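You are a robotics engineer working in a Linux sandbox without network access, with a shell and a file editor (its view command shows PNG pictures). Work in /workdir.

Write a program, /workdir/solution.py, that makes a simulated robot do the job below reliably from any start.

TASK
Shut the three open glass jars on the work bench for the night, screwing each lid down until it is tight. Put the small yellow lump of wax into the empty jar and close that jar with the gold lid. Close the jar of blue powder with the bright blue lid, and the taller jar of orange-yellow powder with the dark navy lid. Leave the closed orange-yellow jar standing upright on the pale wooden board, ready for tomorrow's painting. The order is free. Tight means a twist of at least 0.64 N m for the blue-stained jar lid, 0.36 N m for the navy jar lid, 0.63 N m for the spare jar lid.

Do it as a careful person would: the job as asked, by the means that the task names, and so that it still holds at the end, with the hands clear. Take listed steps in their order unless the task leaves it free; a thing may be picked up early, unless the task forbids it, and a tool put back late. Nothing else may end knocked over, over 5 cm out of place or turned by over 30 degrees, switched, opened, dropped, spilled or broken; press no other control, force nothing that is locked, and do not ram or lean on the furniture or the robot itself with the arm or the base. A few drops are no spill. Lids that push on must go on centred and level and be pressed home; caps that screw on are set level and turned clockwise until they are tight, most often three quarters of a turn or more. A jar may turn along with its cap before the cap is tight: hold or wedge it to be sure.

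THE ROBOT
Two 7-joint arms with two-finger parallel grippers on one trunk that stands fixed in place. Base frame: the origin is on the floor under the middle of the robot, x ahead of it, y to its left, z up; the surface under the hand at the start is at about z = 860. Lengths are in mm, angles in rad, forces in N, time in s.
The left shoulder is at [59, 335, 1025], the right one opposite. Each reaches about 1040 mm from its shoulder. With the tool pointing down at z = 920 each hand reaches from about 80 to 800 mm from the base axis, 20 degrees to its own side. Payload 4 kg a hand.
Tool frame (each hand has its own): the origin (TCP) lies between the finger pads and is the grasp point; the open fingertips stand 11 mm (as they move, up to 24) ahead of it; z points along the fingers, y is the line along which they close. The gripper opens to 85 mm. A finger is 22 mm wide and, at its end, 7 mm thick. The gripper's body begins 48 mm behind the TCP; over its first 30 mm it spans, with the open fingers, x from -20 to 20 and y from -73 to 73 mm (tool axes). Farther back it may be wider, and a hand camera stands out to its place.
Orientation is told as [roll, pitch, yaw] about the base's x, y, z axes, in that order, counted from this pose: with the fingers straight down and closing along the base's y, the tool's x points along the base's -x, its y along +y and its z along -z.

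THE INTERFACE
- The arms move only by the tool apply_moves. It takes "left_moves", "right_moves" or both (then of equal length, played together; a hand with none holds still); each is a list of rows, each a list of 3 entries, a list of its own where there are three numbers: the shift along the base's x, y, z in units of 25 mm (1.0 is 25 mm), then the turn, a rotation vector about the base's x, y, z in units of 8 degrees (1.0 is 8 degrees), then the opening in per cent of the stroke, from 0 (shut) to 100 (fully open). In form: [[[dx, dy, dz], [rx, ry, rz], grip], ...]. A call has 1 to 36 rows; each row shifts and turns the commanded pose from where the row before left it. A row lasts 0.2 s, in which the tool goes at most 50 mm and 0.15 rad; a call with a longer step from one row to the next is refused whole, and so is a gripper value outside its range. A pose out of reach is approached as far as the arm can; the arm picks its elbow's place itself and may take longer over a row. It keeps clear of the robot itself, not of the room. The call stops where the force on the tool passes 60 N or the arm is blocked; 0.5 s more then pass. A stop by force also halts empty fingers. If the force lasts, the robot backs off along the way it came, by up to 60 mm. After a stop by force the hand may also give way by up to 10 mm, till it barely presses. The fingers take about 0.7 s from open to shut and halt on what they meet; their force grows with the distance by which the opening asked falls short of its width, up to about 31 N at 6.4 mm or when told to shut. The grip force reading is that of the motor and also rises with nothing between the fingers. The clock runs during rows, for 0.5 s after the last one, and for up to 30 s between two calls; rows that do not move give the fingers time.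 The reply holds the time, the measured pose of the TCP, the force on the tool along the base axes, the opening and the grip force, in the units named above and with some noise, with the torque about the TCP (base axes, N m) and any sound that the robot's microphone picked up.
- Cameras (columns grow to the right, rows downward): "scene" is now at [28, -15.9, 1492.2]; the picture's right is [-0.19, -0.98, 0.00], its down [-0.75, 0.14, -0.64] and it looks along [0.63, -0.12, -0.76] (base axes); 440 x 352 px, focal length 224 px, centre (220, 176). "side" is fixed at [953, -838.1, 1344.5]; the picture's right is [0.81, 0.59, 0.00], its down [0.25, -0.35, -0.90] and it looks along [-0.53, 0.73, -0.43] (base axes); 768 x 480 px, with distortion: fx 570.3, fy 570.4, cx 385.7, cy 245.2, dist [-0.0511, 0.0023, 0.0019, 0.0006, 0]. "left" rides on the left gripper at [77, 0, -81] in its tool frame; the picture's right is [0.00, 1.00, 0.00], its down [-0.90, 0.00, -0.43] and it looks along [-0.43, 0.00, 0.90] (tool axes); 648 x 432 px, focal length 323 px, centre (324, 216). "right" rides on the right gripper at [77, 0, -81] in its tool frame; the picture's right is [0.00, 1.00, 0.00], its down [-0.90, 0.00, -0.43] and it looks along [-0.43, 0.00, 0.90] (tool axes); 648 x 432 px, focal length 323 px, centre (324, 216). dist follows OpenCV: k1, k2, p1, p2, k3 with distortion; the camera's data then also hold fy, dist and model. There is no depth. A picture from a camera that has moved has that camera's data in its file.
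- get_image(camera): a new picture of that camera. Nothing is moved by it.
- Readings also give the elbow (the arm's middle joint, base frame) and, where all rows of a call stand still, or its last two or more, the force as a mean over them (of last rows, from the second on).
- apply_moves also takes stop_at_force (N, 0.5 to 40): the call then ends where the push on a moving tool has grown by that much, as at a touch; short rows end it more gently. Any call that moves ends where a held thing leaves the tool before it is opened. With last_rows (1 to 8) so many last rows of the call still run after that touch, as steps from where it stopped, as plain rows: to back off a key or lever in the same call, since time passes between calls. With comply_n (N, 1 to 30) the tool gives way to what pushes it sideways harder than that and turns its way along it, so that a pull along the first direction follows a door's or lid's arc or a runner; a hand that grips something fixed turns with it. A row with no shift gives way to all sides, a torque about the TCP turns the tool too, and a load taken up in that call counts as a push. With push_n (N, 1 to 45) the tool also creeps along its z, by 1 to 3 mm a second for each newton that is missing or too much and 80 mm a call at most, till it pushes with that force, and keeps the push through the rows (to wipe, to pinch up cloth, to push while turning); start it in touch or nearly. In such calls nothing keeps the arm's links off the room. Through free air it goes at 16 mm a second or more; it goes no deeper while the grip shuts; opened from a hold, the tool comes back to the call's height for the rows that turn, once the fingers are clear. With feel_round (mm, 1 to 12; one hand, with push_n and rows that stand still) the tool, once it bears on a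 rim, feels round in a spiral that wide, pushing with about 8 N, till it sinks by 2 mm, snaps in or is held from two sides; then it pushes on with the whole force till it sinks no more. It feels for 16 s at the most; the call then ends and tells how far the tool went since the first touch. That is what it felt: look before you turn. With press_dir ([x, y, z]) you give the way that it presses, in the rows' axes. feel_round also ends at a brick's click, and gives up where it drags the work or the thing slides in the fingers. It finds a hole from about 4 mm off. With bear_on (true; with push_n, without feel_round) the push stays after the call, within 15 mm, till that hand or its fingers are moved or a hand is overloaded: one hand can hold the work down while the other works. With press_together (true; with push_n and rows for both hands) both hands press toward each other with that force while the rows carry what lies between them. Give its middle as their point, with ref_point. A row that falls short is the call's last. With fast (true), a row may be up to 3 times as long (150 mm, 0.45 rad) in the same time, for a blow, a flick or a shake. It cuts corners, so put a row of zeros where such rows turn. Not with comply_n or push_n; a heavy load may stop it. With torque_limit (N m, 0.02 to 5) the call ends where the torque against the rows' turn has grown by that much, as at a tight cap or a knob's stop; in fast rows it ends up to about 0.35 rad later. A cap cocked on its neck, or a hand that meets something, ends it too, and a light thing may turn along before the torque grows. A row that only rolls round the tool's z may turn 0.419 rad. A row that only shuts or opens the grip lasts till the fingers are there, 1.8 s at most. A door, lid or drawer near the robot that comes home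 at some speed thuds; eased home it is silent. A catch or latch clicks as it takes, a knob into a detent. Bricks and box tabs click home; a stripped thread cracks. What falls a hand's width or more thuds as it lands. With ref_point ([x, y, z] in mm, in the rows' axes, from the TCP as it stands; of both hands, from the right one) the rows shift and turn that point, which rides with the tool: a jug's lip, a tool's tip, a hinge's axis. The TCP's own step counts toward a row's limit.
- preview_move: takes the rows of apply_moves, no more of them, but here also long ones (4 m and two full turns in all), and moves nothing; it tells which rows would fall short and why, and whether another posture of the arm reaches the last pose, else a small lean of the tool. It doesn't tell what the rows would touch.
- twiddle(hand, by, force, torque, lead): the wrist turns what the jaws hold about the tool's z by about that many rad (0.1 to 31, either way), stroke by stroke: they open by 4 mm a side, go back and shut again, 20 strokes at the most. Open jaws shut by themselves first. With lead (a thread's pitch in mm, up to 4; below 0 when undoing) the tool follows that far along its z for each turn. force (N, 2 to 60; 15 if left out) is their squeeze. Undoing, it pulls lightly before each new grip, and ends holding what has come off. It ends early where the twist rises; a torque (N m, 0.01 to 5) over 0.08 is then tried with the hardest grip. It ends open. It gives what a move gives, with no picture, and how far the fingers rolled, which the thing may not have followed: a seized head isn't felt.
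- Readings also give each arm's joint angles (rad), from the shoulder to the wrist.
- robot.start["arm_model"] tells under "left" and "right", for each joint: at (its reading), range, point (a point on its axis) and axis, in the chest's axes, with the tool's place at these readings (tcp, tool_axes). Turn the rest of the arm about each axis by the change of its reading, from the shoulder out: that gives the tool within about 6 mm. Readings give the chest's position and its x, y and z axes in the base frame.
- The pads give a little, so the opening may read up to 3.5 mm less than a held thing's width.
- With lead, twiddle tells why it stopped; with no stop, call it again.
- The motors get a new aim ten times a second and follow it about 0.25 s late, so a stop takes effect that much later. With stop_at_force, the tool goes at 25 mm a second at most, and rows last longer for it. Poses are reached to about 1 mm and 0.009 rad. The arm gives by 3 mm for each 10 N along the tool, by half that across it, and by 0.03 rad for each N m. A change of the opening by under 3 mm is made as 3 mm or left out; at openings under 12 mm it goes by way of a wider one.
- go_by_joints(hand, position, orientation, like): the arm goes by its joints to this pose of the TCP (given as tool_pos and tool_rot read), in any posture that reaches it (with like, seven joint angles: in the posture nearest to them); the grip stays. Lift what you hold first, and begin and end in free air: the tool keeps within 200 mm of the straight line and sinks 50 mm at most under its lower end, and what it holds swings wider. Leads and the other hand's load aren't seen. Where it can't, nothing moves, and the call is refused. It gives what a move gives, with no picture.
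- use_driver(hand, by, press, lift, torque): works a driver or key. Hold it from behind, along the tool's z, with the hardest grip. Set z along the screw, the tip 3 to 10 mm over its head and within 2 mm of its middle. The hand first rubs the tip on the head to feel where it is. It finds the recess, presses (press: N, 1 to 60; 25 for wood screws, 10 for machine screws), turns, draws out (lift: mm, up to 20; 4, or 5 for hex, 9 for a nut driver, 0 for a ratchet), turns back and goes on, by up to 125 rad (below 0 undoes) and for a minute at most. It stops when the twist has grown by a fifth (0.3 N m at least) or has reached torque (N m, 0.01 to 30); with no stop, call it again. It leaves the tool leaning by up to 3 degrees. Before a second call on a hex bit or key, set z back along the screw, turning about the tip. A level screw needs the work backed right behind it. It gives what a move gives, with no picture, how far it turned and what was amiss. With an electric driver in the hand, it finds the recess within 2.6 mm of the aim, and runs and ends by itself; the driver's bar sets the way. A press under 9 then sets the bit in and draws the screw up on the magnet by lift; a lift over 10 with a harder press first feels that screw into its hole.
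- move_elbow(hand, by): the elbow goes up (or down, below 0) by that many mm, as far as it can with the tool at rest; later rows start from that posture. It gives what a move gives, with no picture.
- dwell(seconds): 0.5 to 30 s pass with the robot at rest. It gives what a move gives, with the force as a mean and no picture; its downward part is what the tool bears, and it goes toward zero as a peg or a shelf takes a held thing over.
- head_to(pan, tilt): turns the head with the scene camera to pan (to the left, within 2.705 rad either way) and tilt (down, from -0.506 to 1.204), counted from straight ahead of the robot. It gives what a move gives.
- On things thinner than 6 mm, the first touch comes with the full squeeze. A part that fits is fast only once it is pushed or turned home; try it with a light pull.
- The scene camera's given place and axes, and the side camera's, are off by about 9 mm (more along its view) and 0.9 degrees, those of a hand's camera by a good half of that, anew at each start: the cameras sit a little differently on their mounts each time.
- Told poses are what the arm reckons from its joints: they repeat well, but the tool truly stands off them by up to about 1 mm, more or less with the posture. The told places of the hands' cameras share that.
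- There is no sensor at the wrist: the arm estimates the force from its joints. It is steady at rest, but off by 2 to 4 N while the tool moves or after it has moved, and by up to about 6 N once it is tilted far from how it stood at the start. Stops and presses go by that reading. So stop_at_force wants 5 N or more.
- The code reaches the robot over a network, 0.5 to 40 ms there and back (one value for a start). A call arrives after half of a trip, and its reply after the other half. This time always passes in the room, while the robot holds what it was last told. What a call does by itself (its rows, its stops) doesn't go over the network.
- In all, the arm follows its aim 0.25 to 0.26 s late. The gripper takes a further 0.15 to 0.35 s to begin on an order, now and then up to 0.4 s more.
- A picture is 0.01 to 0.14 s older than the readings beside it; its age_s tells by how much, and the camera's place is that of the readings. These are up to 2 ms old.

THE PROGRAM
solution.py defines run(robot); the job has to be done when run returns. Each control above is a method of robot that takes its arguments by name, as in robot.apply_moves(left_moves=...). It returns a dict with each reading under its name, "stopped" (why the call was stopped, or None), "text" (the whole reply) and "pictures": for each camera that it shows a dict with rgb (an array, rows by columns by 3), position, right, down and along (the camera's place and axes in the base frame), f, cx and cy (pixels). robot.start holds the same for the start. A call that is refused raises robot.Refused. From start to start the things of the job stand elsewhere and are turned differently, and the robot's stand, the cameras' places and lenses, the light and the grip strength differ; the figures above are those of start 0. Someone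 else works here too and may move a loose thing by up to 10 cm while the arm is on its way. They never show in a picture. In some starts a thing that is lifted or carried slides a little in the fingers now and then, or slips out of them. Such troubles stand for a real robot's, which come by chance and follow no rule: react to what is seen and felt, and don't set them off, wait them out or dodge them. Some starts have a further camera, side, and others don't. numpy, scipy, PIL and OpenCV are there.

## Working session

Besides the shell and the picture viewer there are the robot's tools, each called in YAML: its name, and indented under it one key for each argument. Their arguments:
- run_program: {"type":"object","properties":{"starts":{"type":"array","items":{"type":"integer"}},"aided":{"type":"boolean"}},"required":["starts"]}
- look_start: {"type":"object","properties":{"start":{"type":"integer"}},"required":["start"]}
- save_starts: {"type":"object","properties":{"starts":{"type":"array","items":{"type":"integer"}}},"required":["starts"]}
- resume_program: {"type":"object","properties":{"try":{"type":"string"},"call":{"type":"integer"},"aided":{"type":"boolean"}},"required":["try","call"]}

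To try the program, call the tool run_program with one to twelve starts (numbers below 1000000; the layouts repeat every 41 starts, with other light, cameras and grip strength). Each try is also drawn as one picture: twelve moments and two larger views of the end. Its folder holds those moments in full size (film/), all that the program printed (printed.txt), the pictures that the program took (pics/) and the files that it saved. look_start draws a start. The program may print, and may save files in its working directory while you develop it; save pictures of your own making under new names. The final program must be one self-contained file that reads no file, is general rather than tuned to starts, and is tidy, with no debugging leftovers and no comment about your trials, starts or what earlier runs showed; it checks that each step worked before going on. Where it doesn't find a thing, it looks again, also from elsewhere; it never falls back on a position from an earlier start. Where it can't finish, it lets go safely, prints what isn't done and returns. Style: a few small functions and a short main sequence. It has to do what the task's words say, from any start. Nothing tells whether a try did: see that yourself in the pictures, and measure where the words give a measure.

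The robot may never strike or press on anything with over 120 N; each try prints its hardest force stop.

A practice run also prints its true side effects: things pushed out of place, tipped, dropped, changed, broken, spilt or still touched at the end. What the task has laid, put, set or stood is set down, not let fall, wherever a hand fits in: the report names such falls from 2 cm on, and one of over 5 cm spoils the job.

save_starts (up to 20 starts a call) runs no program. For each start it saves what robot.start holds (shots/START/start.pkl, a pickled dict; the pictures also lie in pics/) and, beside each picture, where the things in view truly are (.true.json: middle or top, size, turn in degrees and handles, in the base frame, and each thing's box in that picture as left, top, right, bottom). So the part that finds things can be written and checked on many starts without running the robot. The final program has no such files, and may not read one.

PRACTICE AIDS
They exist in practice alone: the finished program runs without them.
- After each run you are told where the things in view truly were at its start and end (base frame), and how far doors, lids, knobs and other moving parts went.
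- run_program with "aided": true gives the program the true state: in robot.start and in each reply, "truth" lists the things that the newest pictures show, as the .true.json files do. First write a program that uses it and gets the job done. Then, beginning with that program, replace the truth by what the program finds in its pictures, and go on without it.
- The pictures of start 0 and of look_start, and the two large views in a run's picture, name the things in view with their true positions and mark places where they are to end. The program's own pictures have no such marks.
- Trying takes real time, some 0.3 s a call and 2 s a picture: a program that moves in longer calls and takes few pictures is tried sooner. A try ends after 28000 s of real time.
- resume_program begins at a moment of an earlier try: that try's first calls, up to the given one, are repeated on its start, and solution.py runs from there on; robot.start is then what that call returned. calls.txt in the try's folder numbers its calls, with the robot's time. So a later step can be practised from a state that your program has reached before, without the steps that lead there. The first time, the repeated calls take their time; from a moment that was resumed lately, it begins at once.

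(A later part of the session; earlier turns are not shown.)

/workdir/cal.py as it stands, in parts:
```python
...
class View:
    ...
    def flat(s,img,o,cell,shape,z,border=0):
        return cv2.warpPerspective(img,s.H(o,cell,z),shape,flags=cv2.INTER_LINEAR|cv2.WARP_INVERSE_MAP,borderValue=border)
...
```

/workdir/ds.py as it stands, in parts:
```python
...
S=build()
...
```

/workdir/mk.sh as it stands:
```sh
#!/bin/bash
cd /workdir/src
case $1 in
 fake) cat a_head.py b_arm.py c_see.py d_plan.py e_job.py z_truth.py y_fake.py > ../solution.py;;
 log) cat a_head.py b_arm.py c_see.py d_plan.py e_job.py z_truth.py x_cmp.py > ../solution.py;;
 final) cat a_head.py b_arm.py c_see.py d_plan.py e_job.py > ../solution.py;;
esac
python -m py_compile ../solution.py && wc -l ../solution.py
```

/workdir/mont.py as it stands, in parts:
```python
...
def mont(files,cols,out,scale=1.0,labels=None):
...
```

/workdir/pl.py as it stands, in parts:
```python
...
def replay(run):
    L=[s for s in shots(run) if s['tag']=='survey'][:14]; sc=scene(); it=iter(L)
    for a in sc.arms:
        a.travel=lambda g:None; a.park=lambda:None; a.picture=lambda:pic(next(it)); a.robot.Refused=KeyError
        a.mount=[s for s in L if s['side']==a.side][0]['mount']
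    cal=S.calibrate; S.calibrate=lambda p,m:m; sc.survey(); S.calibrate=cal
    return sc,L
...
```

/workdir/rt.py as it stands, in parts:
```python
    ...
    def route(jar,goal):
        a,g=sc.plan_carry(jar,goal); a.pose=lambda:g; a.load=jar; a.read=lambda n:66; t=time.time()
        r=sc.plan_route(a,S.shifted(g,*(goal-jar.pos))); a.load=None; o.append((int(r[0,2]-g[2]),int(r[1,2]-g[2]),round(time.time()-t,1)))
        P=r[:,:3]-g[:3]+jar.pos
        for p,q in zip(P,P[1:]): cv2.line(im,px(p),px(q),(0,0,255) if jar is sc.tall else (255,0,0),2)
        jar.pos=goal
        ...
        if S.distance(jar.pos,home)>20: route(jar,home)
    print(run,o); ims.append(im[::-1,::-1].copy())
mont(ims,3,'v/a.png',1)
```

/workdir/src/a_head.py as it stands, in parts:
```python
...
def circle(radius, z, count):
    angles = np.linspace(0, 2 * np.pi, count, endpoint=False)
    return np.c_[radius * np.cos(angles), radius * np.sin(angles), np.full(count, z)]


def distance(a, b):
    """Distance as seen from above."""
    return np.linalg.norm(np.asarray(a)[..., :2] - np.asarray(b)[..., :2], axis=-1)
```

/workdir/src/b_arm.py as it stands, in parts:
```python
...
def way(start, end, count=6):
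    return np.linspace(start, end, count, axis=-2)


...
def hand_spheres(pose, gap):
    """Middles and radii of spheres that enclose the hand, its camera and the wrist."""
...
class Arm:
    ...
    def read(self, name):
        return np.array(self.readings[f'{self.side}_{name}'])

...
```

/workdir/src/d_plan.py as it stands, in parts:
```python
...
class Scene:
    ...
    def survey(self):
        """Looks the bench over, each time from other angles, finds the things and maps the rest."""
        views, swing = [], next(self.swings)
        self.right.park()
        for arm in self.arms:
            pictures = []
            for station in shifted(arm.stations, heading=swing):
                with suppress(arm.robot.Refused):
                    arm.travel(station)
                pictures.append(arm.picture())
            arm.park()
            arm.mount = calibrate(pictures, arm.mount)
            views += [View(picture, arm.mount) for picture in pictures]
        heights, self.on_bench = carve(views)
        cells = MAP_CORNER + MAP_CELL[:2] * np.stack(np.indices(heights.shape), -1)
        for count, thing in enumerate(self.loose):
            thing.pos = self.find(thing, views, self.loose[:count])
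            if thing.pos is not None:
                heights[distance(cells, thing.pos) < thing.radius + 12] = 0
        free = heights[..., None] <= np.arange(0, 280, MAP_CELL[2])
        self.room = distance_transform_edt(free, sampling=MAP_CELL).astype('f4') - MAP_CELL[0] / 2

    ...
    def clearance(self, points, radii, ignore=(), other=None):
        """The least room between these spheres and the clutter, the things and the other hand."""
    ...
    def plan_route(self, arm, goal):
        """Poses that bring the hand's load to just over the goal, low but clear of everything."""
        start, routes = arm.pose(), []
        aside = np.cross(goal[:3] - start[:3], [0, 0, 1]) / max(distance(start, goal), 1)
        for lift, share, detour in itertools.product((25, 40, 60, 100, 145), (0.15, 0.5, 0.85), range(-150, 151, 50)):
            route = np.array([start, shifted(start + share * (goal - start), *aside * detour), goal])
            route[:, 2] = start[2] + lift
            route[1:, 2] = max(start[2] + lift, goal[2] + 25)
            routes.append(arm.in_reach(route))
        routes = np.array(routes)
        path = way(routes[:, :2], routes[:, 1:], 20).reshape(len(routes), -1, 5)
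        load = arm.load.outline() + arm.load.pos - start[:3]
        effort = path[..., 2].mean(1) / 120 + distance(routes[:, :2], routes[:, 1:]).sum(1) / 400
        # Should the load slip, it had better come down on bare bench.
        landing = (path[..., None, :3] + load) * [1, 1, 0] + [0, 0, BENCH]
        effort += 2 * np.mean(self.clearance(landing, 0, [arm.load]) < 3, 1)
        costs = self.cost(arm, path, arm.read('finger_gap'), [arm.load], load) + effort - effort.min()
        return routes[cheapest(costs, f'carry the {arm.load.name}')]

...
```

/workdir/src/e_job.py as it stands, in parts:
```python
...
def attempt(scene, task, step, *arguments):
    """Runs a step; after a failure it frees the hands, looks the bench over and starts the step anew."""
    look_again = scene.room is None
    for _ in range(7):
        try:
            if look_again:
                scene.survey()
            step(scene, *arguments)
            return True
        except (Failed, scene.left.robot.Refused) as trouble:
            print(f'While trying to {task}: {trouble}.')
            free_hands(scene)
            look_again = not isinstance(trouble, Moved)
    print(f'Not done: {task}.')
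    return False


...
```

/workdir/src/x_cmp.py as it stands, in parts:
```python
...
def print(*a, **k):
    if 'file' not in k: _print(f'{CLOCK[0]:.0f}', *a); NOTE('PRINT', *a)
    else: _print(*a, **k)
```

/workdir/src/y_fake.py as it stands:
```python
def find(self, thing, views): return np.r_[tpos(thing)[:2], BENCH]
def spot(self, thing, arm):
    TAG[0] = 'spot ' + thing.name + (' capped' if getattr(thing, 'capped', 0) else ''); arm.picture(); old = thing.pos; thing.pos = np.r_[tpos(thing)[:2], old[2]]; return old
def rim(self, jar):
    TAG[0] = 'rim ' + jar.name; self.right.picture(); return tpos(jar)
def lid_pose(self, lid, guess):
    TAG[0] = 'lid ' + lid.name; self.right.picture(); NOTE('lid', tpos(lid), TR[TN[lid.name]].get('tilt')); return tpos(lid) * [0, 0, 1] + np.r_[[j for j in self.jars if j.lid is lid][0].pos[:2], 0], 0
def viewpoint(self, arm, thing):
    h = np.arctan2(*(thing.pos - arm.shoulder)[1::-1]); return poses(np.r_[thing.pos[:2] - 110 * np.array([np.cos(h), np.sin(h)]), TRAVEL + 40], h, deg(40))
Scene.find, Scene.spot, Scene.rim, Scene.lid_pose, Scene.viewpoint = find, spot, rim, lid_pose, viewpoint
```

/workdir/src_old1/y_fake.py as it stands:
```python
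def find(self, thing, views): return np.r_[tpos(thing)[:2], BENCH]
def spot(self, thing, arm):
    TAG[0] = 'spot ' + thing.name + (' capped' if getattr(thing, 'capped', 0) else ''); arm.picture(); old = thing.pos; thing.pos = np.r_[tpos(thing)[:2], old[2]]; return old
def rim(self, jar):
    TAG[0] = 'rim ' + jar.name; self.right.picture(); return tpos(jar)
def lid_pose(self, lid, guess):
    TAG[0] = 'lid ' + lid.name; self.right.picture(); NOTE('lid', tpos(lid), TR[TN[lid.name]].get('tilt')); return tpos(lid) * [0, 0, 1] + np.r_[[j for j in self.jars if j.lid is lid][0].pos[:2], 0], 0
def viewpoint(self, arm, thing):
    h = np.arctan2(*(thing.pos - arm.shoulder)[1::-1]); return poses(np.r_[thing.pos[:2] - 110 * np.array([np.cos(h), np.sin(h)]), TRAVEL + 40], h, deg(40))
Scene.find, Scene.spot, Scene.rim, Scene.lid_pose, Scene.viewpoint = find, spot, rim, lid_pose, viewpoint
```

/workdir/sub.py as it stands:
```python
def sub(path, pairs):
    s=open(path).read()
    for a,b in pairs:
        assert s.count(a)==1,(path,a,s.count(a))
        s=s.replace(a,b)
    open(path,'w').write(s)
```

View /workdir/v/a.png

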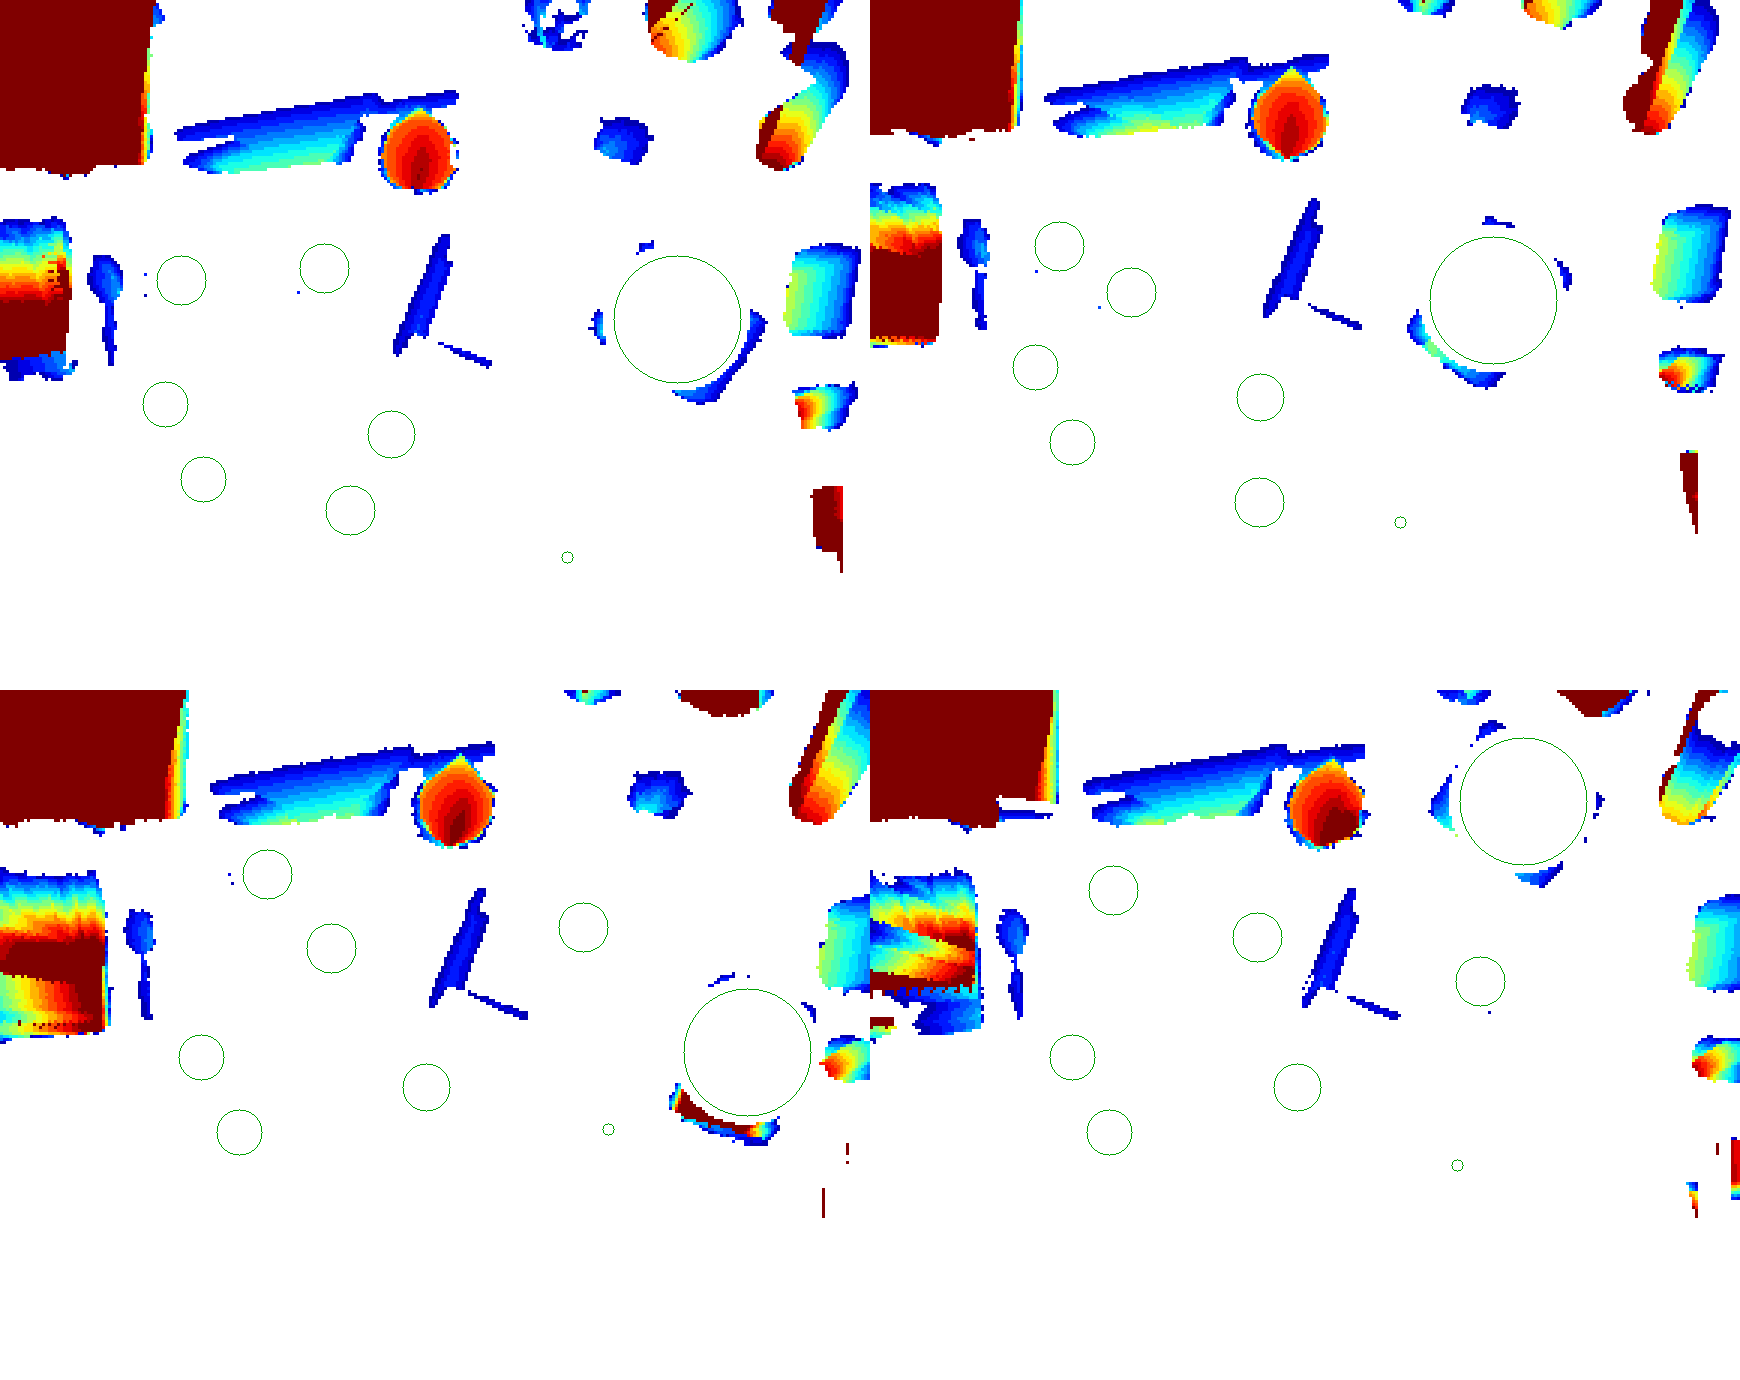

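```bash
cd /workdir; grep -h "While" runs/0{19,2*}_*/printed.txt | sed 's/^[0-9]* //' | sed 's/While trying to //' | sort | uniq -c | sort -rn | head -40; cat > bd.py <<'E'
from pl import *
from scipy.ndimage import label
cv=S.carve; K={}
def carve(v):
    h,o=cv(v); K['h']=h.copy(); return h,o
S.carve=carve
for run in sys.argv[1:]:
    try: sc,L=replay(run)
    except Exception as e: print(run,repr(e)); continue
    h=K['h']; cells=S.MAP_CORNER+4*np.stack(np.indices(h.shape),-1); d=S.distance(cells,sc.board.pos)
    lab,_=label(h>0); own=lab==lab.flat[d.argmin()]
    big=np.bincount(lab.ravel())[lab]>30
    print(run,'own reach',d[own].max().round(),'tall own',d[own&(h>24)].max().round(),'other',d[(h>0)&~own&big].min().round(), 'small',np.r_[d[(h>24)&~own&~big],999].min().round())
E
python bd.py runs/02[0-3]_* runs/019_*
```

```text
      8 close the jar with the wax: there is no room to take the gold lid.
      4 put the wax into the empty jar: the empty jar has been moved.
      4 put the jar with the wax back: the empty jar is not to be seen.
      4 put the blue jar back: the blue jar is not to be seen.
      3 close the orange-yellow jar: the navy lid does not go on.
      2 put the jar with the wax back: the empty jar slipped out of the fingers.
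      2 close the jar with the wax: the gold lid does not go on.
      1 stand the orange-yellow jar on the board: the right hand did not get through (stopped in row 3 (right hand): the held thing left the tool; the commanded pose is now the measured one).
      1 stand the orange-yellow jar on the board: the orange-yellow jar slipped out of the fingers.
      1 stand the orange-yellow jar on the board: the orange-yellow jar slid down in the fingers.
      1 put the wax into the empty jar: there is no room to close the empty jar.
      1 put the wax into the empty jar: the empty jar slid down in the fingers.
      1 put the jar with the wax back: the empty jar slid down in the fingers.
      1 close the orange-yellow jar: the right hand did not get through (stopped in row 3 (right hand): the held thing left the tool; the commanded pose is now the measured one).
      1 close the orange-yellow jar: the orange-yellow jar slipped out of the fingers.
      1 close the orange-yellow jar: the navy lid is not screwed down.
      1 close the orange-yellow jar: the left hand did not get through (stopped in row 1 (left hand): the held thing left the tool; the commanded pose is now the measured one).
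      1 close the jar with the wax: the gold lid is not screwed down.
runs/020_start1 own reach 124.0 tall own 115.0 other 138.0 small 303.0
runs/020_start2 own reach 119.0 tall own 110.0 other 167.0 small 939.0
runs/020_start3 own reach 159.0 tall own 136.0 other 165.0 small 385.0
runs/020_start48 own reach 149.0 tall own 122.0 other 156.0 small 999.0Traceback (most recent call last):
  File "/workdir/bd.py", line 13, in <module>
    print(run,'own reach',d[own].max().round(),'tall own',d[own&(h>24)].max().round(),'other',d[(h>0)&~own&big].min().round(), 'small',np.r_[d[(h>24)&~own&~big],999].min().round())
                                                          ~~~~~~~~~~~~~~~~~^^
    return umr_maximum(a, axis, None, out, keepdims, initial, where)
ValueError: zero-size array to reduction operation maximum which has no identity
```

```bash
cd /workdir; sed -i 's/d\[own&(h>24)\].max()/np.r_[0,d[own\&(h>24)]].max()/' bd.py; python bd.py runs/02[1-3]_* runs/019_*; grep -l "left the tool" runs/0*/printed.txt
```

```text
runs/021_start4 own reach 1145.0 tall own 0.0 other 63.0 small 999.0
runs/021_start5 own reach 124.0 tall own 120.0 other 85.0 small 340.0
runs/021_start6 own reach 126.0 tall own 121.0 other 123.0 small 299.0
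runs/021_start8 own reach 122.0 tall own 118.0 other 176.0 small 885.0
runs/022_start10 own reach 122.0 tall own 116.0 other 180.0 small 330.0
runs/022_start11 own reach 122.0 tall own 111.0 other 114.0 small 590.0
runs/022_start12 own reach 121.0 tall own 119.0 other 149.0 small 169.0
runs/022_start14 own reach 124.0 tall own 119.0 other 96.0 small 999.0
runs/022_start15 own reach 1106.0 tall own 0.0 other 35.0 small 511.0
runs/022_start46 own reach 124.0 tall own 121.0 other 90.0 small 437.0
runs/022_start47 own reach 124.0 tall own 120.0 other 124.0 small 243.0
runs/022_start9 own reach 1177.0 tall own 0.0 other 49.0 small 380.0
runs/023_start14 own reach 190.0 tall own 175.0 other 107.0 small 994.0
runs/023_start17 own reach 122.0 tall own 113.0 other 145.0 small 361.0
runs/023_start18 own reach 122.0 tall own 117.0 other 152.0 small 320.0
runs/023_start19 own reach 120.0 tall own 114.0 other 179.0 small 723.0
runs/023_start20 own reach 128.0 tall own 124.0 other 101.0 small 184.0
runs/023_start21 own reach 124.0 tall own 118.0 other 141.0 small 343.0
runs/023_start22 own reach 120.0 tall own 115.0 other 162.0 small 470.0
runs/023_start23 own reach 120.0 tall own 113.0 other 187.0 small 999.0
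runs/019_start0 own reach 127.0 tall own 118.0 other 123.0 small 999.0
runs/019_start13 own reach 125.0 tall own 125.0 other 113.0 small 283.0
runs/019_start16 own reach 120.0 tall own 110.0 other 152.0 small 686.0
runs/019_start7 own reach 151.0 tall own 127.0 other 212.0 small 416.0
runs/010_start0/printed.txt
runs/020_start2/printed.txt
runs/020_start48/printed.txt
```

```bash
cd /workdir; cat > bd.py <<'E'
from pl import *
cv=S.carve; K={}
def carve(v):
    h,o=cv(v); K['h']=h.copy(); return h,o
S.carve=carve; ims=[]
for run in sys.argv[1:]:
    sc,L=replay(run)
    H=np.pad(K['h'],50); c=((sc.board.pos[:2]-S.MAP_CORNER)/4).round().astype(int); H=H[c[0]:c[0]+101,c[1]:c[1]+101]
    im=cv2.applyColorMap(np.clip(H*255/160,0,255).astype('u1'),cv2.COLORMAP_JET); im[H==0]=255
    im=cv2.resize(im,None,fx=3,fy=3,interpolation=0); cv2.circle(im,(151,151),96,(0,0,0),1); im=im[::-1,::-1].copy(); cv2.putText(im,run[5:],(3,15),0,0.5,(200,0,200),1)
    ims.append(im)
mont(ims,7,'v/a.png',1)
E
python bd.py runs/02[0-3]_* runs/019_*
```

```text
(no output)
```

View /workdir/v/a.png

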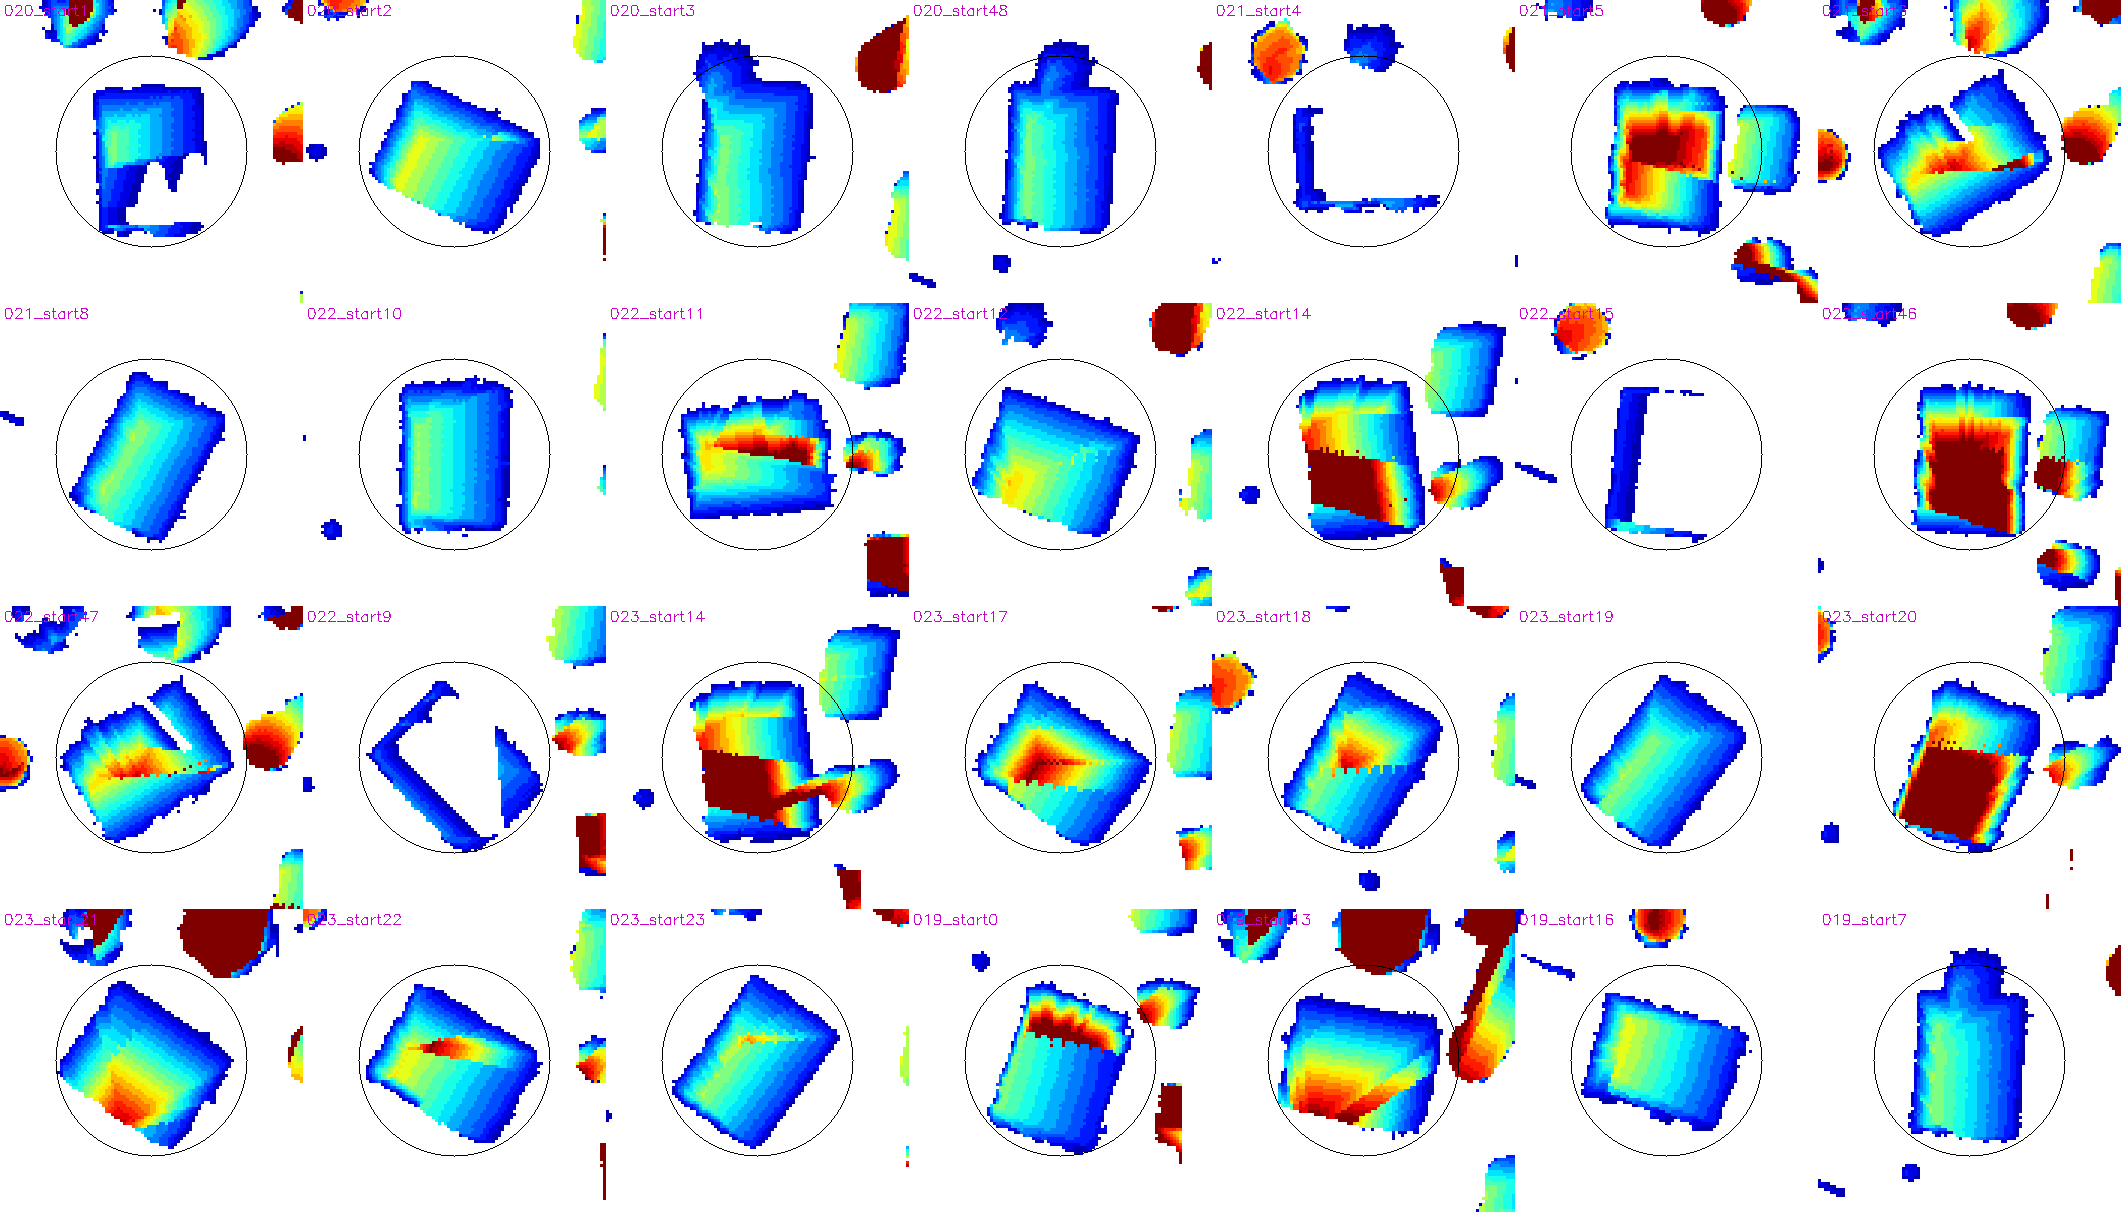

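```bash
cd /workdir; python - <<'E'
from sub import sub
sub('src/d_plan.py',[("""                heights[distance(cells, thing.pos) < thing.radius + 12] = 0
""","""                apart = distance(cells, thing.pos)
                np.minimum(heights, thing.height - 2, out=heights, where=apart < 1.42 * thing.radius)
                heights[apart < thing.radius + 12] = 0
"""),("(25, 40, 60, 100, 145), (0.15","(25, 35, 45, 60, 90, 140), (0.15"),("path[..., 2].mean(1) / 120","path[..., 2].mean(1) / 50")])
E
python rt.py runs/023_start{17,18,19,20,21,22,23,14} runs/022_start46
```

```text
runs/023_start17 [(35, 43, 0.3), (25, 25, 0.3), (25, 25, 0.2)]
runs/023_start18 [(35, 35, 0.3), (25, 43, 0.2), (25, 25, 0.2), (25, 25, 0.2)]
runs/023_start19 [(45, 45, 0.2), (25, 25, 0.2), (25, 25, 0.2)]
runs/023_start20 [(45, 45, 0.3), (25, 43, 0.2), (25, 25, 0.2), (25, 25, 0.2), (35, 35, 0.2), (35, 35, 0.2)]
runs/023_start21 [(35, 35, 0.3), (25, 43, 0.3), (25, 25, 0.3), (25, 25, 0.2), (25, 25, 0.2), (25, 25, 0.2)]
runs/023_start22 [(60, 60, 0.3), (25, 43, 0.2), (25, 25, 0.3), (25, 25, 0.2)]
runs/023_start23 [(25, 25, 0.3), (25, 43, 0.2)]
runs/023_start14 [(35, 35, 0.3), (25, 43, 0.3), (25, 25, 0.2), (25, 25, 0.2), (25, 25, 0.2), (25, 25, 0.2)]
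runs/022_start46 [(25, 25, 0.3), (25, 43, 0.3), (90, 90, 0.2), (90, 90, 0.2)]
```

View /workdir/v/a.png

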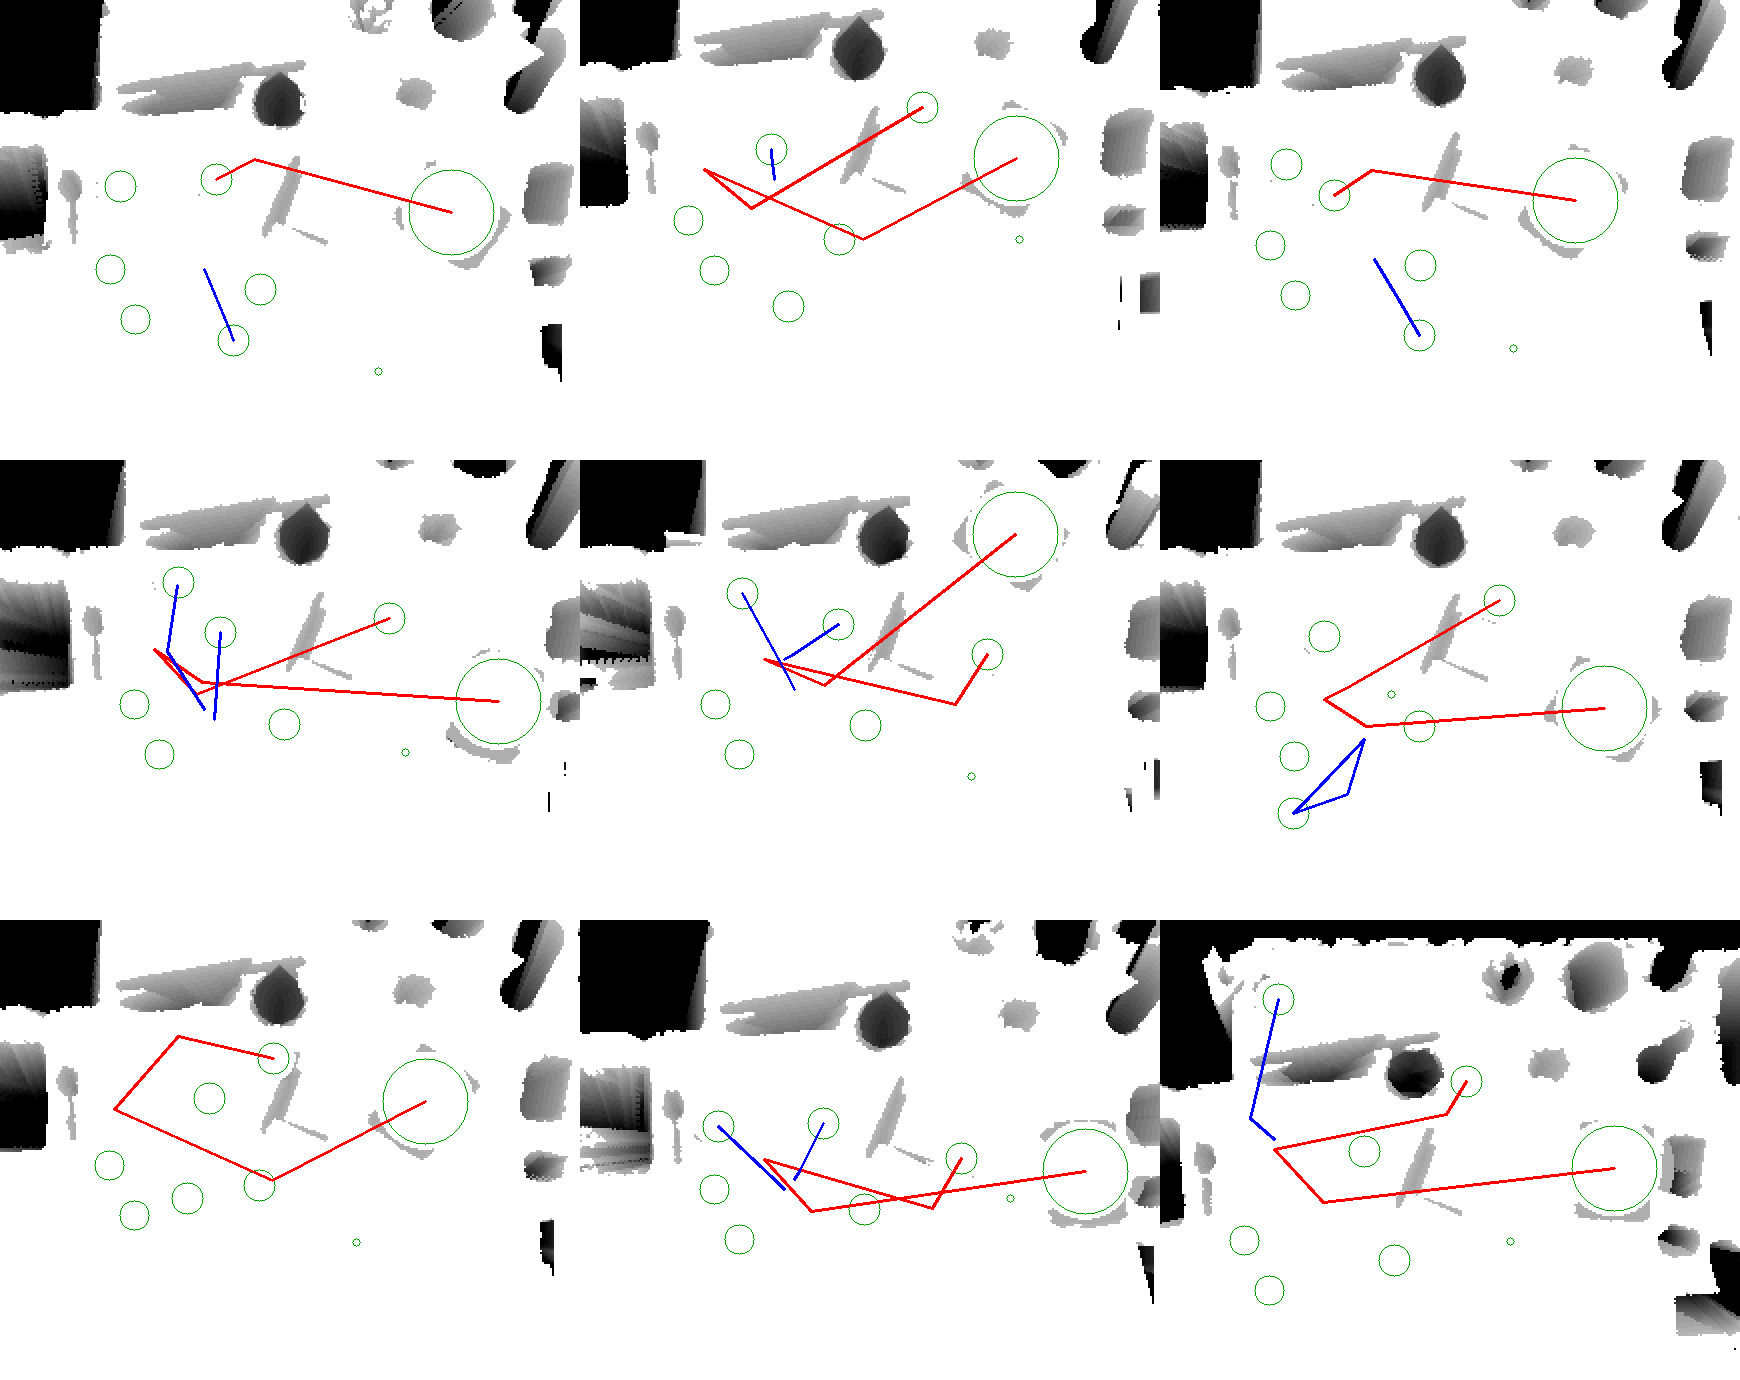

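```bash
cd /workdir; python - <<'E'
s=open('rt.py').read()
s=s.replace("a.load=None; o.append((int(r[0,2]-g[2]),int(r[1,2]-g[2]),round(time.time()-t,1)))",
"""a.load=None; path=S.way(r[:2],r[1:],200).reshape(-1,5); ld=np.vstack([S.circle(33.5,z,48) for z in np.linspace(0,jar.height,9)])+jar.pos-g[:3]
        o.append((int(r[0,2]-g[2]),int(r[1,2]-g[2]),'L',int(sc.clearance(path[:,None,:3]+ld,0,[jar]).min()),'H',int(sc.clearance(*S.hand_spheres(path,66),[jar]).min())))""")
s=s.replace("print(run,o)","print(run,' | '.join(' '.join(map(str,x)) for x in o))")
open('rt.py','w').write(s)
E
python rt.py runs/02[0-3]_* runs/019_*
```

```text
runs/020_start1 25 25 L 17 H 64 | 25 43 L 22 H 44 | 139 139 L 23 H 31 | 139 139 L 23 H 31
runs/020_start2 60 60 L 30 H 59 | 25 43 L 25 H 51 | 25 25 L 76 H 88 | 25 25 L 76 H 88 | 25 25 L 17 H 54 | 25 25 L 17 H 54
runs/020_start3 45 45 L 17 H 37 | 25 25 L 12 H 62 | 25 25 L 12 H 73 | 25 25 L 70 H 75 | 25 25 L 70 H 75
runs/020_start48 25 25 L 85 H 104 | 25 43 L 22 H 70 | 25 25 L 22 H 62 | 25 25 L 49 H 91 | 90 90 L 22 H 23 | 90 90 L 22 H 23
runs/021_start4 25 25 L 10 H 37 | 25 43 L 25 H 53 | 25 25 L 9 H 17 | 25 25 L 9 H 17
runs/021_start5 25 25 L 0 H 4 | 25 43 L 22 H 34 | 60 60 L 9 H 15 | 60 60 L 9 H 15
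runs/021_start6 35 35 L 22 H 25 | 25 43 L 25 H 51 | 90 90 L 22 H 53 | 90 90 L 22 H 53
runs/021_start8 60 60 L 30 H 61 | 25 43 L 25 H 65 | 35 35 L 24 H 70 | 25 25 L 17 H 71
runs/022_start10 45 45 L 10 H 32 | 25 43 L 25 H 81 | 25 25 L 73 H 56 | 25 25 L 73 H 56 | 35 35 L 18 H 55 | 35 35 L 18 H 55
runs/022_start11 35 35 L 17 H 74 | 25 43 L 22 H 64 | 25 25 L 10 H 41 | 25 25 L 10 H 41
runs/022_start12 35 35 L 22 H 36 | 25 43 L 25 H 70 | 25 25 L 43 H 76 | 25 25 L 127 H 157
runs/022_start14 35 35 L 18 H 36 | 25 43 L 25 H 60 | 25 25 L 69 H 83 | 25 25 L 69 H 83 | 25 25 L 17 H 59 | 25 25 L 17 H 59
runs/022_start15 45 45 L 22 H 49 | 25 43 L 18 H 73
runs/022_start46 25 25 L 0 H 2 | 25 43 L 14 H 23 | 90 90 L 11 H 17 | 90 90 L 11 H 17
runs/022_start47 45 45 L 22 H 25 | 25 43 L 22 H 54 | 90 90 L 22 H 23 | 90 90 L 22 H 23
runs/022_start9 25 25 L 10 H 28 | 25 43 L 25 H 52 | 25 25 L 39 H 81 | 25 25 L 107 H 127
runs/023_start14 35 35 L 18 H 36 | 25 43 L 25 H 60 | 25 25 L 70 H 83 | 25 25 L 70 H 83 | 25 25 L 17 H 58 | 25 25 L 17 H 58
runs/023_start17 35 43 L 17 H 27 | 25 25 L 102 H 122 | 25 25 L 102 H 130
runs/023_start18 35 35 L 10 H 34 | 25 43 L 23 H 21 | 25 25 L 100 H 110 | 25 25 L 100 H 110
runs/023_start19 45 45 L 17 H 79 | 25 25 L 102 H 130 | 25 25 L 102 H 130
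runs/023_start20 45 45 L 22 H 51 | 25 43 L 25 H 16 | 25 25 L 64 H 61 | 25 25 L 64 H 61 | 35 35 L 24 H 27 | 35 35 L 24 H 27
runs/023_start21 35 35 L 20 H 50 | 25 43 L 11 H 31 | 25 25 L 54 H 81 | 25 25 L 54 H 81 | 25 25 L 50 H 70 | 25 25 L 50 H 70
runs/023_start22 60 60 L 30 H 78 | 25 43 L 25 H 60 | 25 25 L 45 H 77 | 25 25 L 119 H 143
runs/023_start23 25 25 L 9 H 41 | 25 43 L 25 H 28
runs/019_start0 35 35 L 17 H 44 | 25 43 L 25 H 52 | 45 45 L 18 H 42 | 45 45 L 18 H 42
runs/019_start13 60 60 L 30 H 60 | 25 25 L 47 H 97 | 25 25 L 129 H 150 | 45 45 L 18 H 74 | 45 45 L 18 H 74
runs/019_start16 45 45 L 22 H 41 | 25 43 L 14 H 37 | 35 35 L 26 H 49 | 25 25 L 21 H 49
runs/019_start7 60 60 L 24 H 75 | 60 60 L 30 H 99 | 25 25 L 23 H 62 | 25 25 L 22 H 65 | 90 90 L 14 H 14 | 90 90 L 14 H 14
```

```bash
cd /workdir; ./mk.sh log
```

```text
1043 ../solution.py
```

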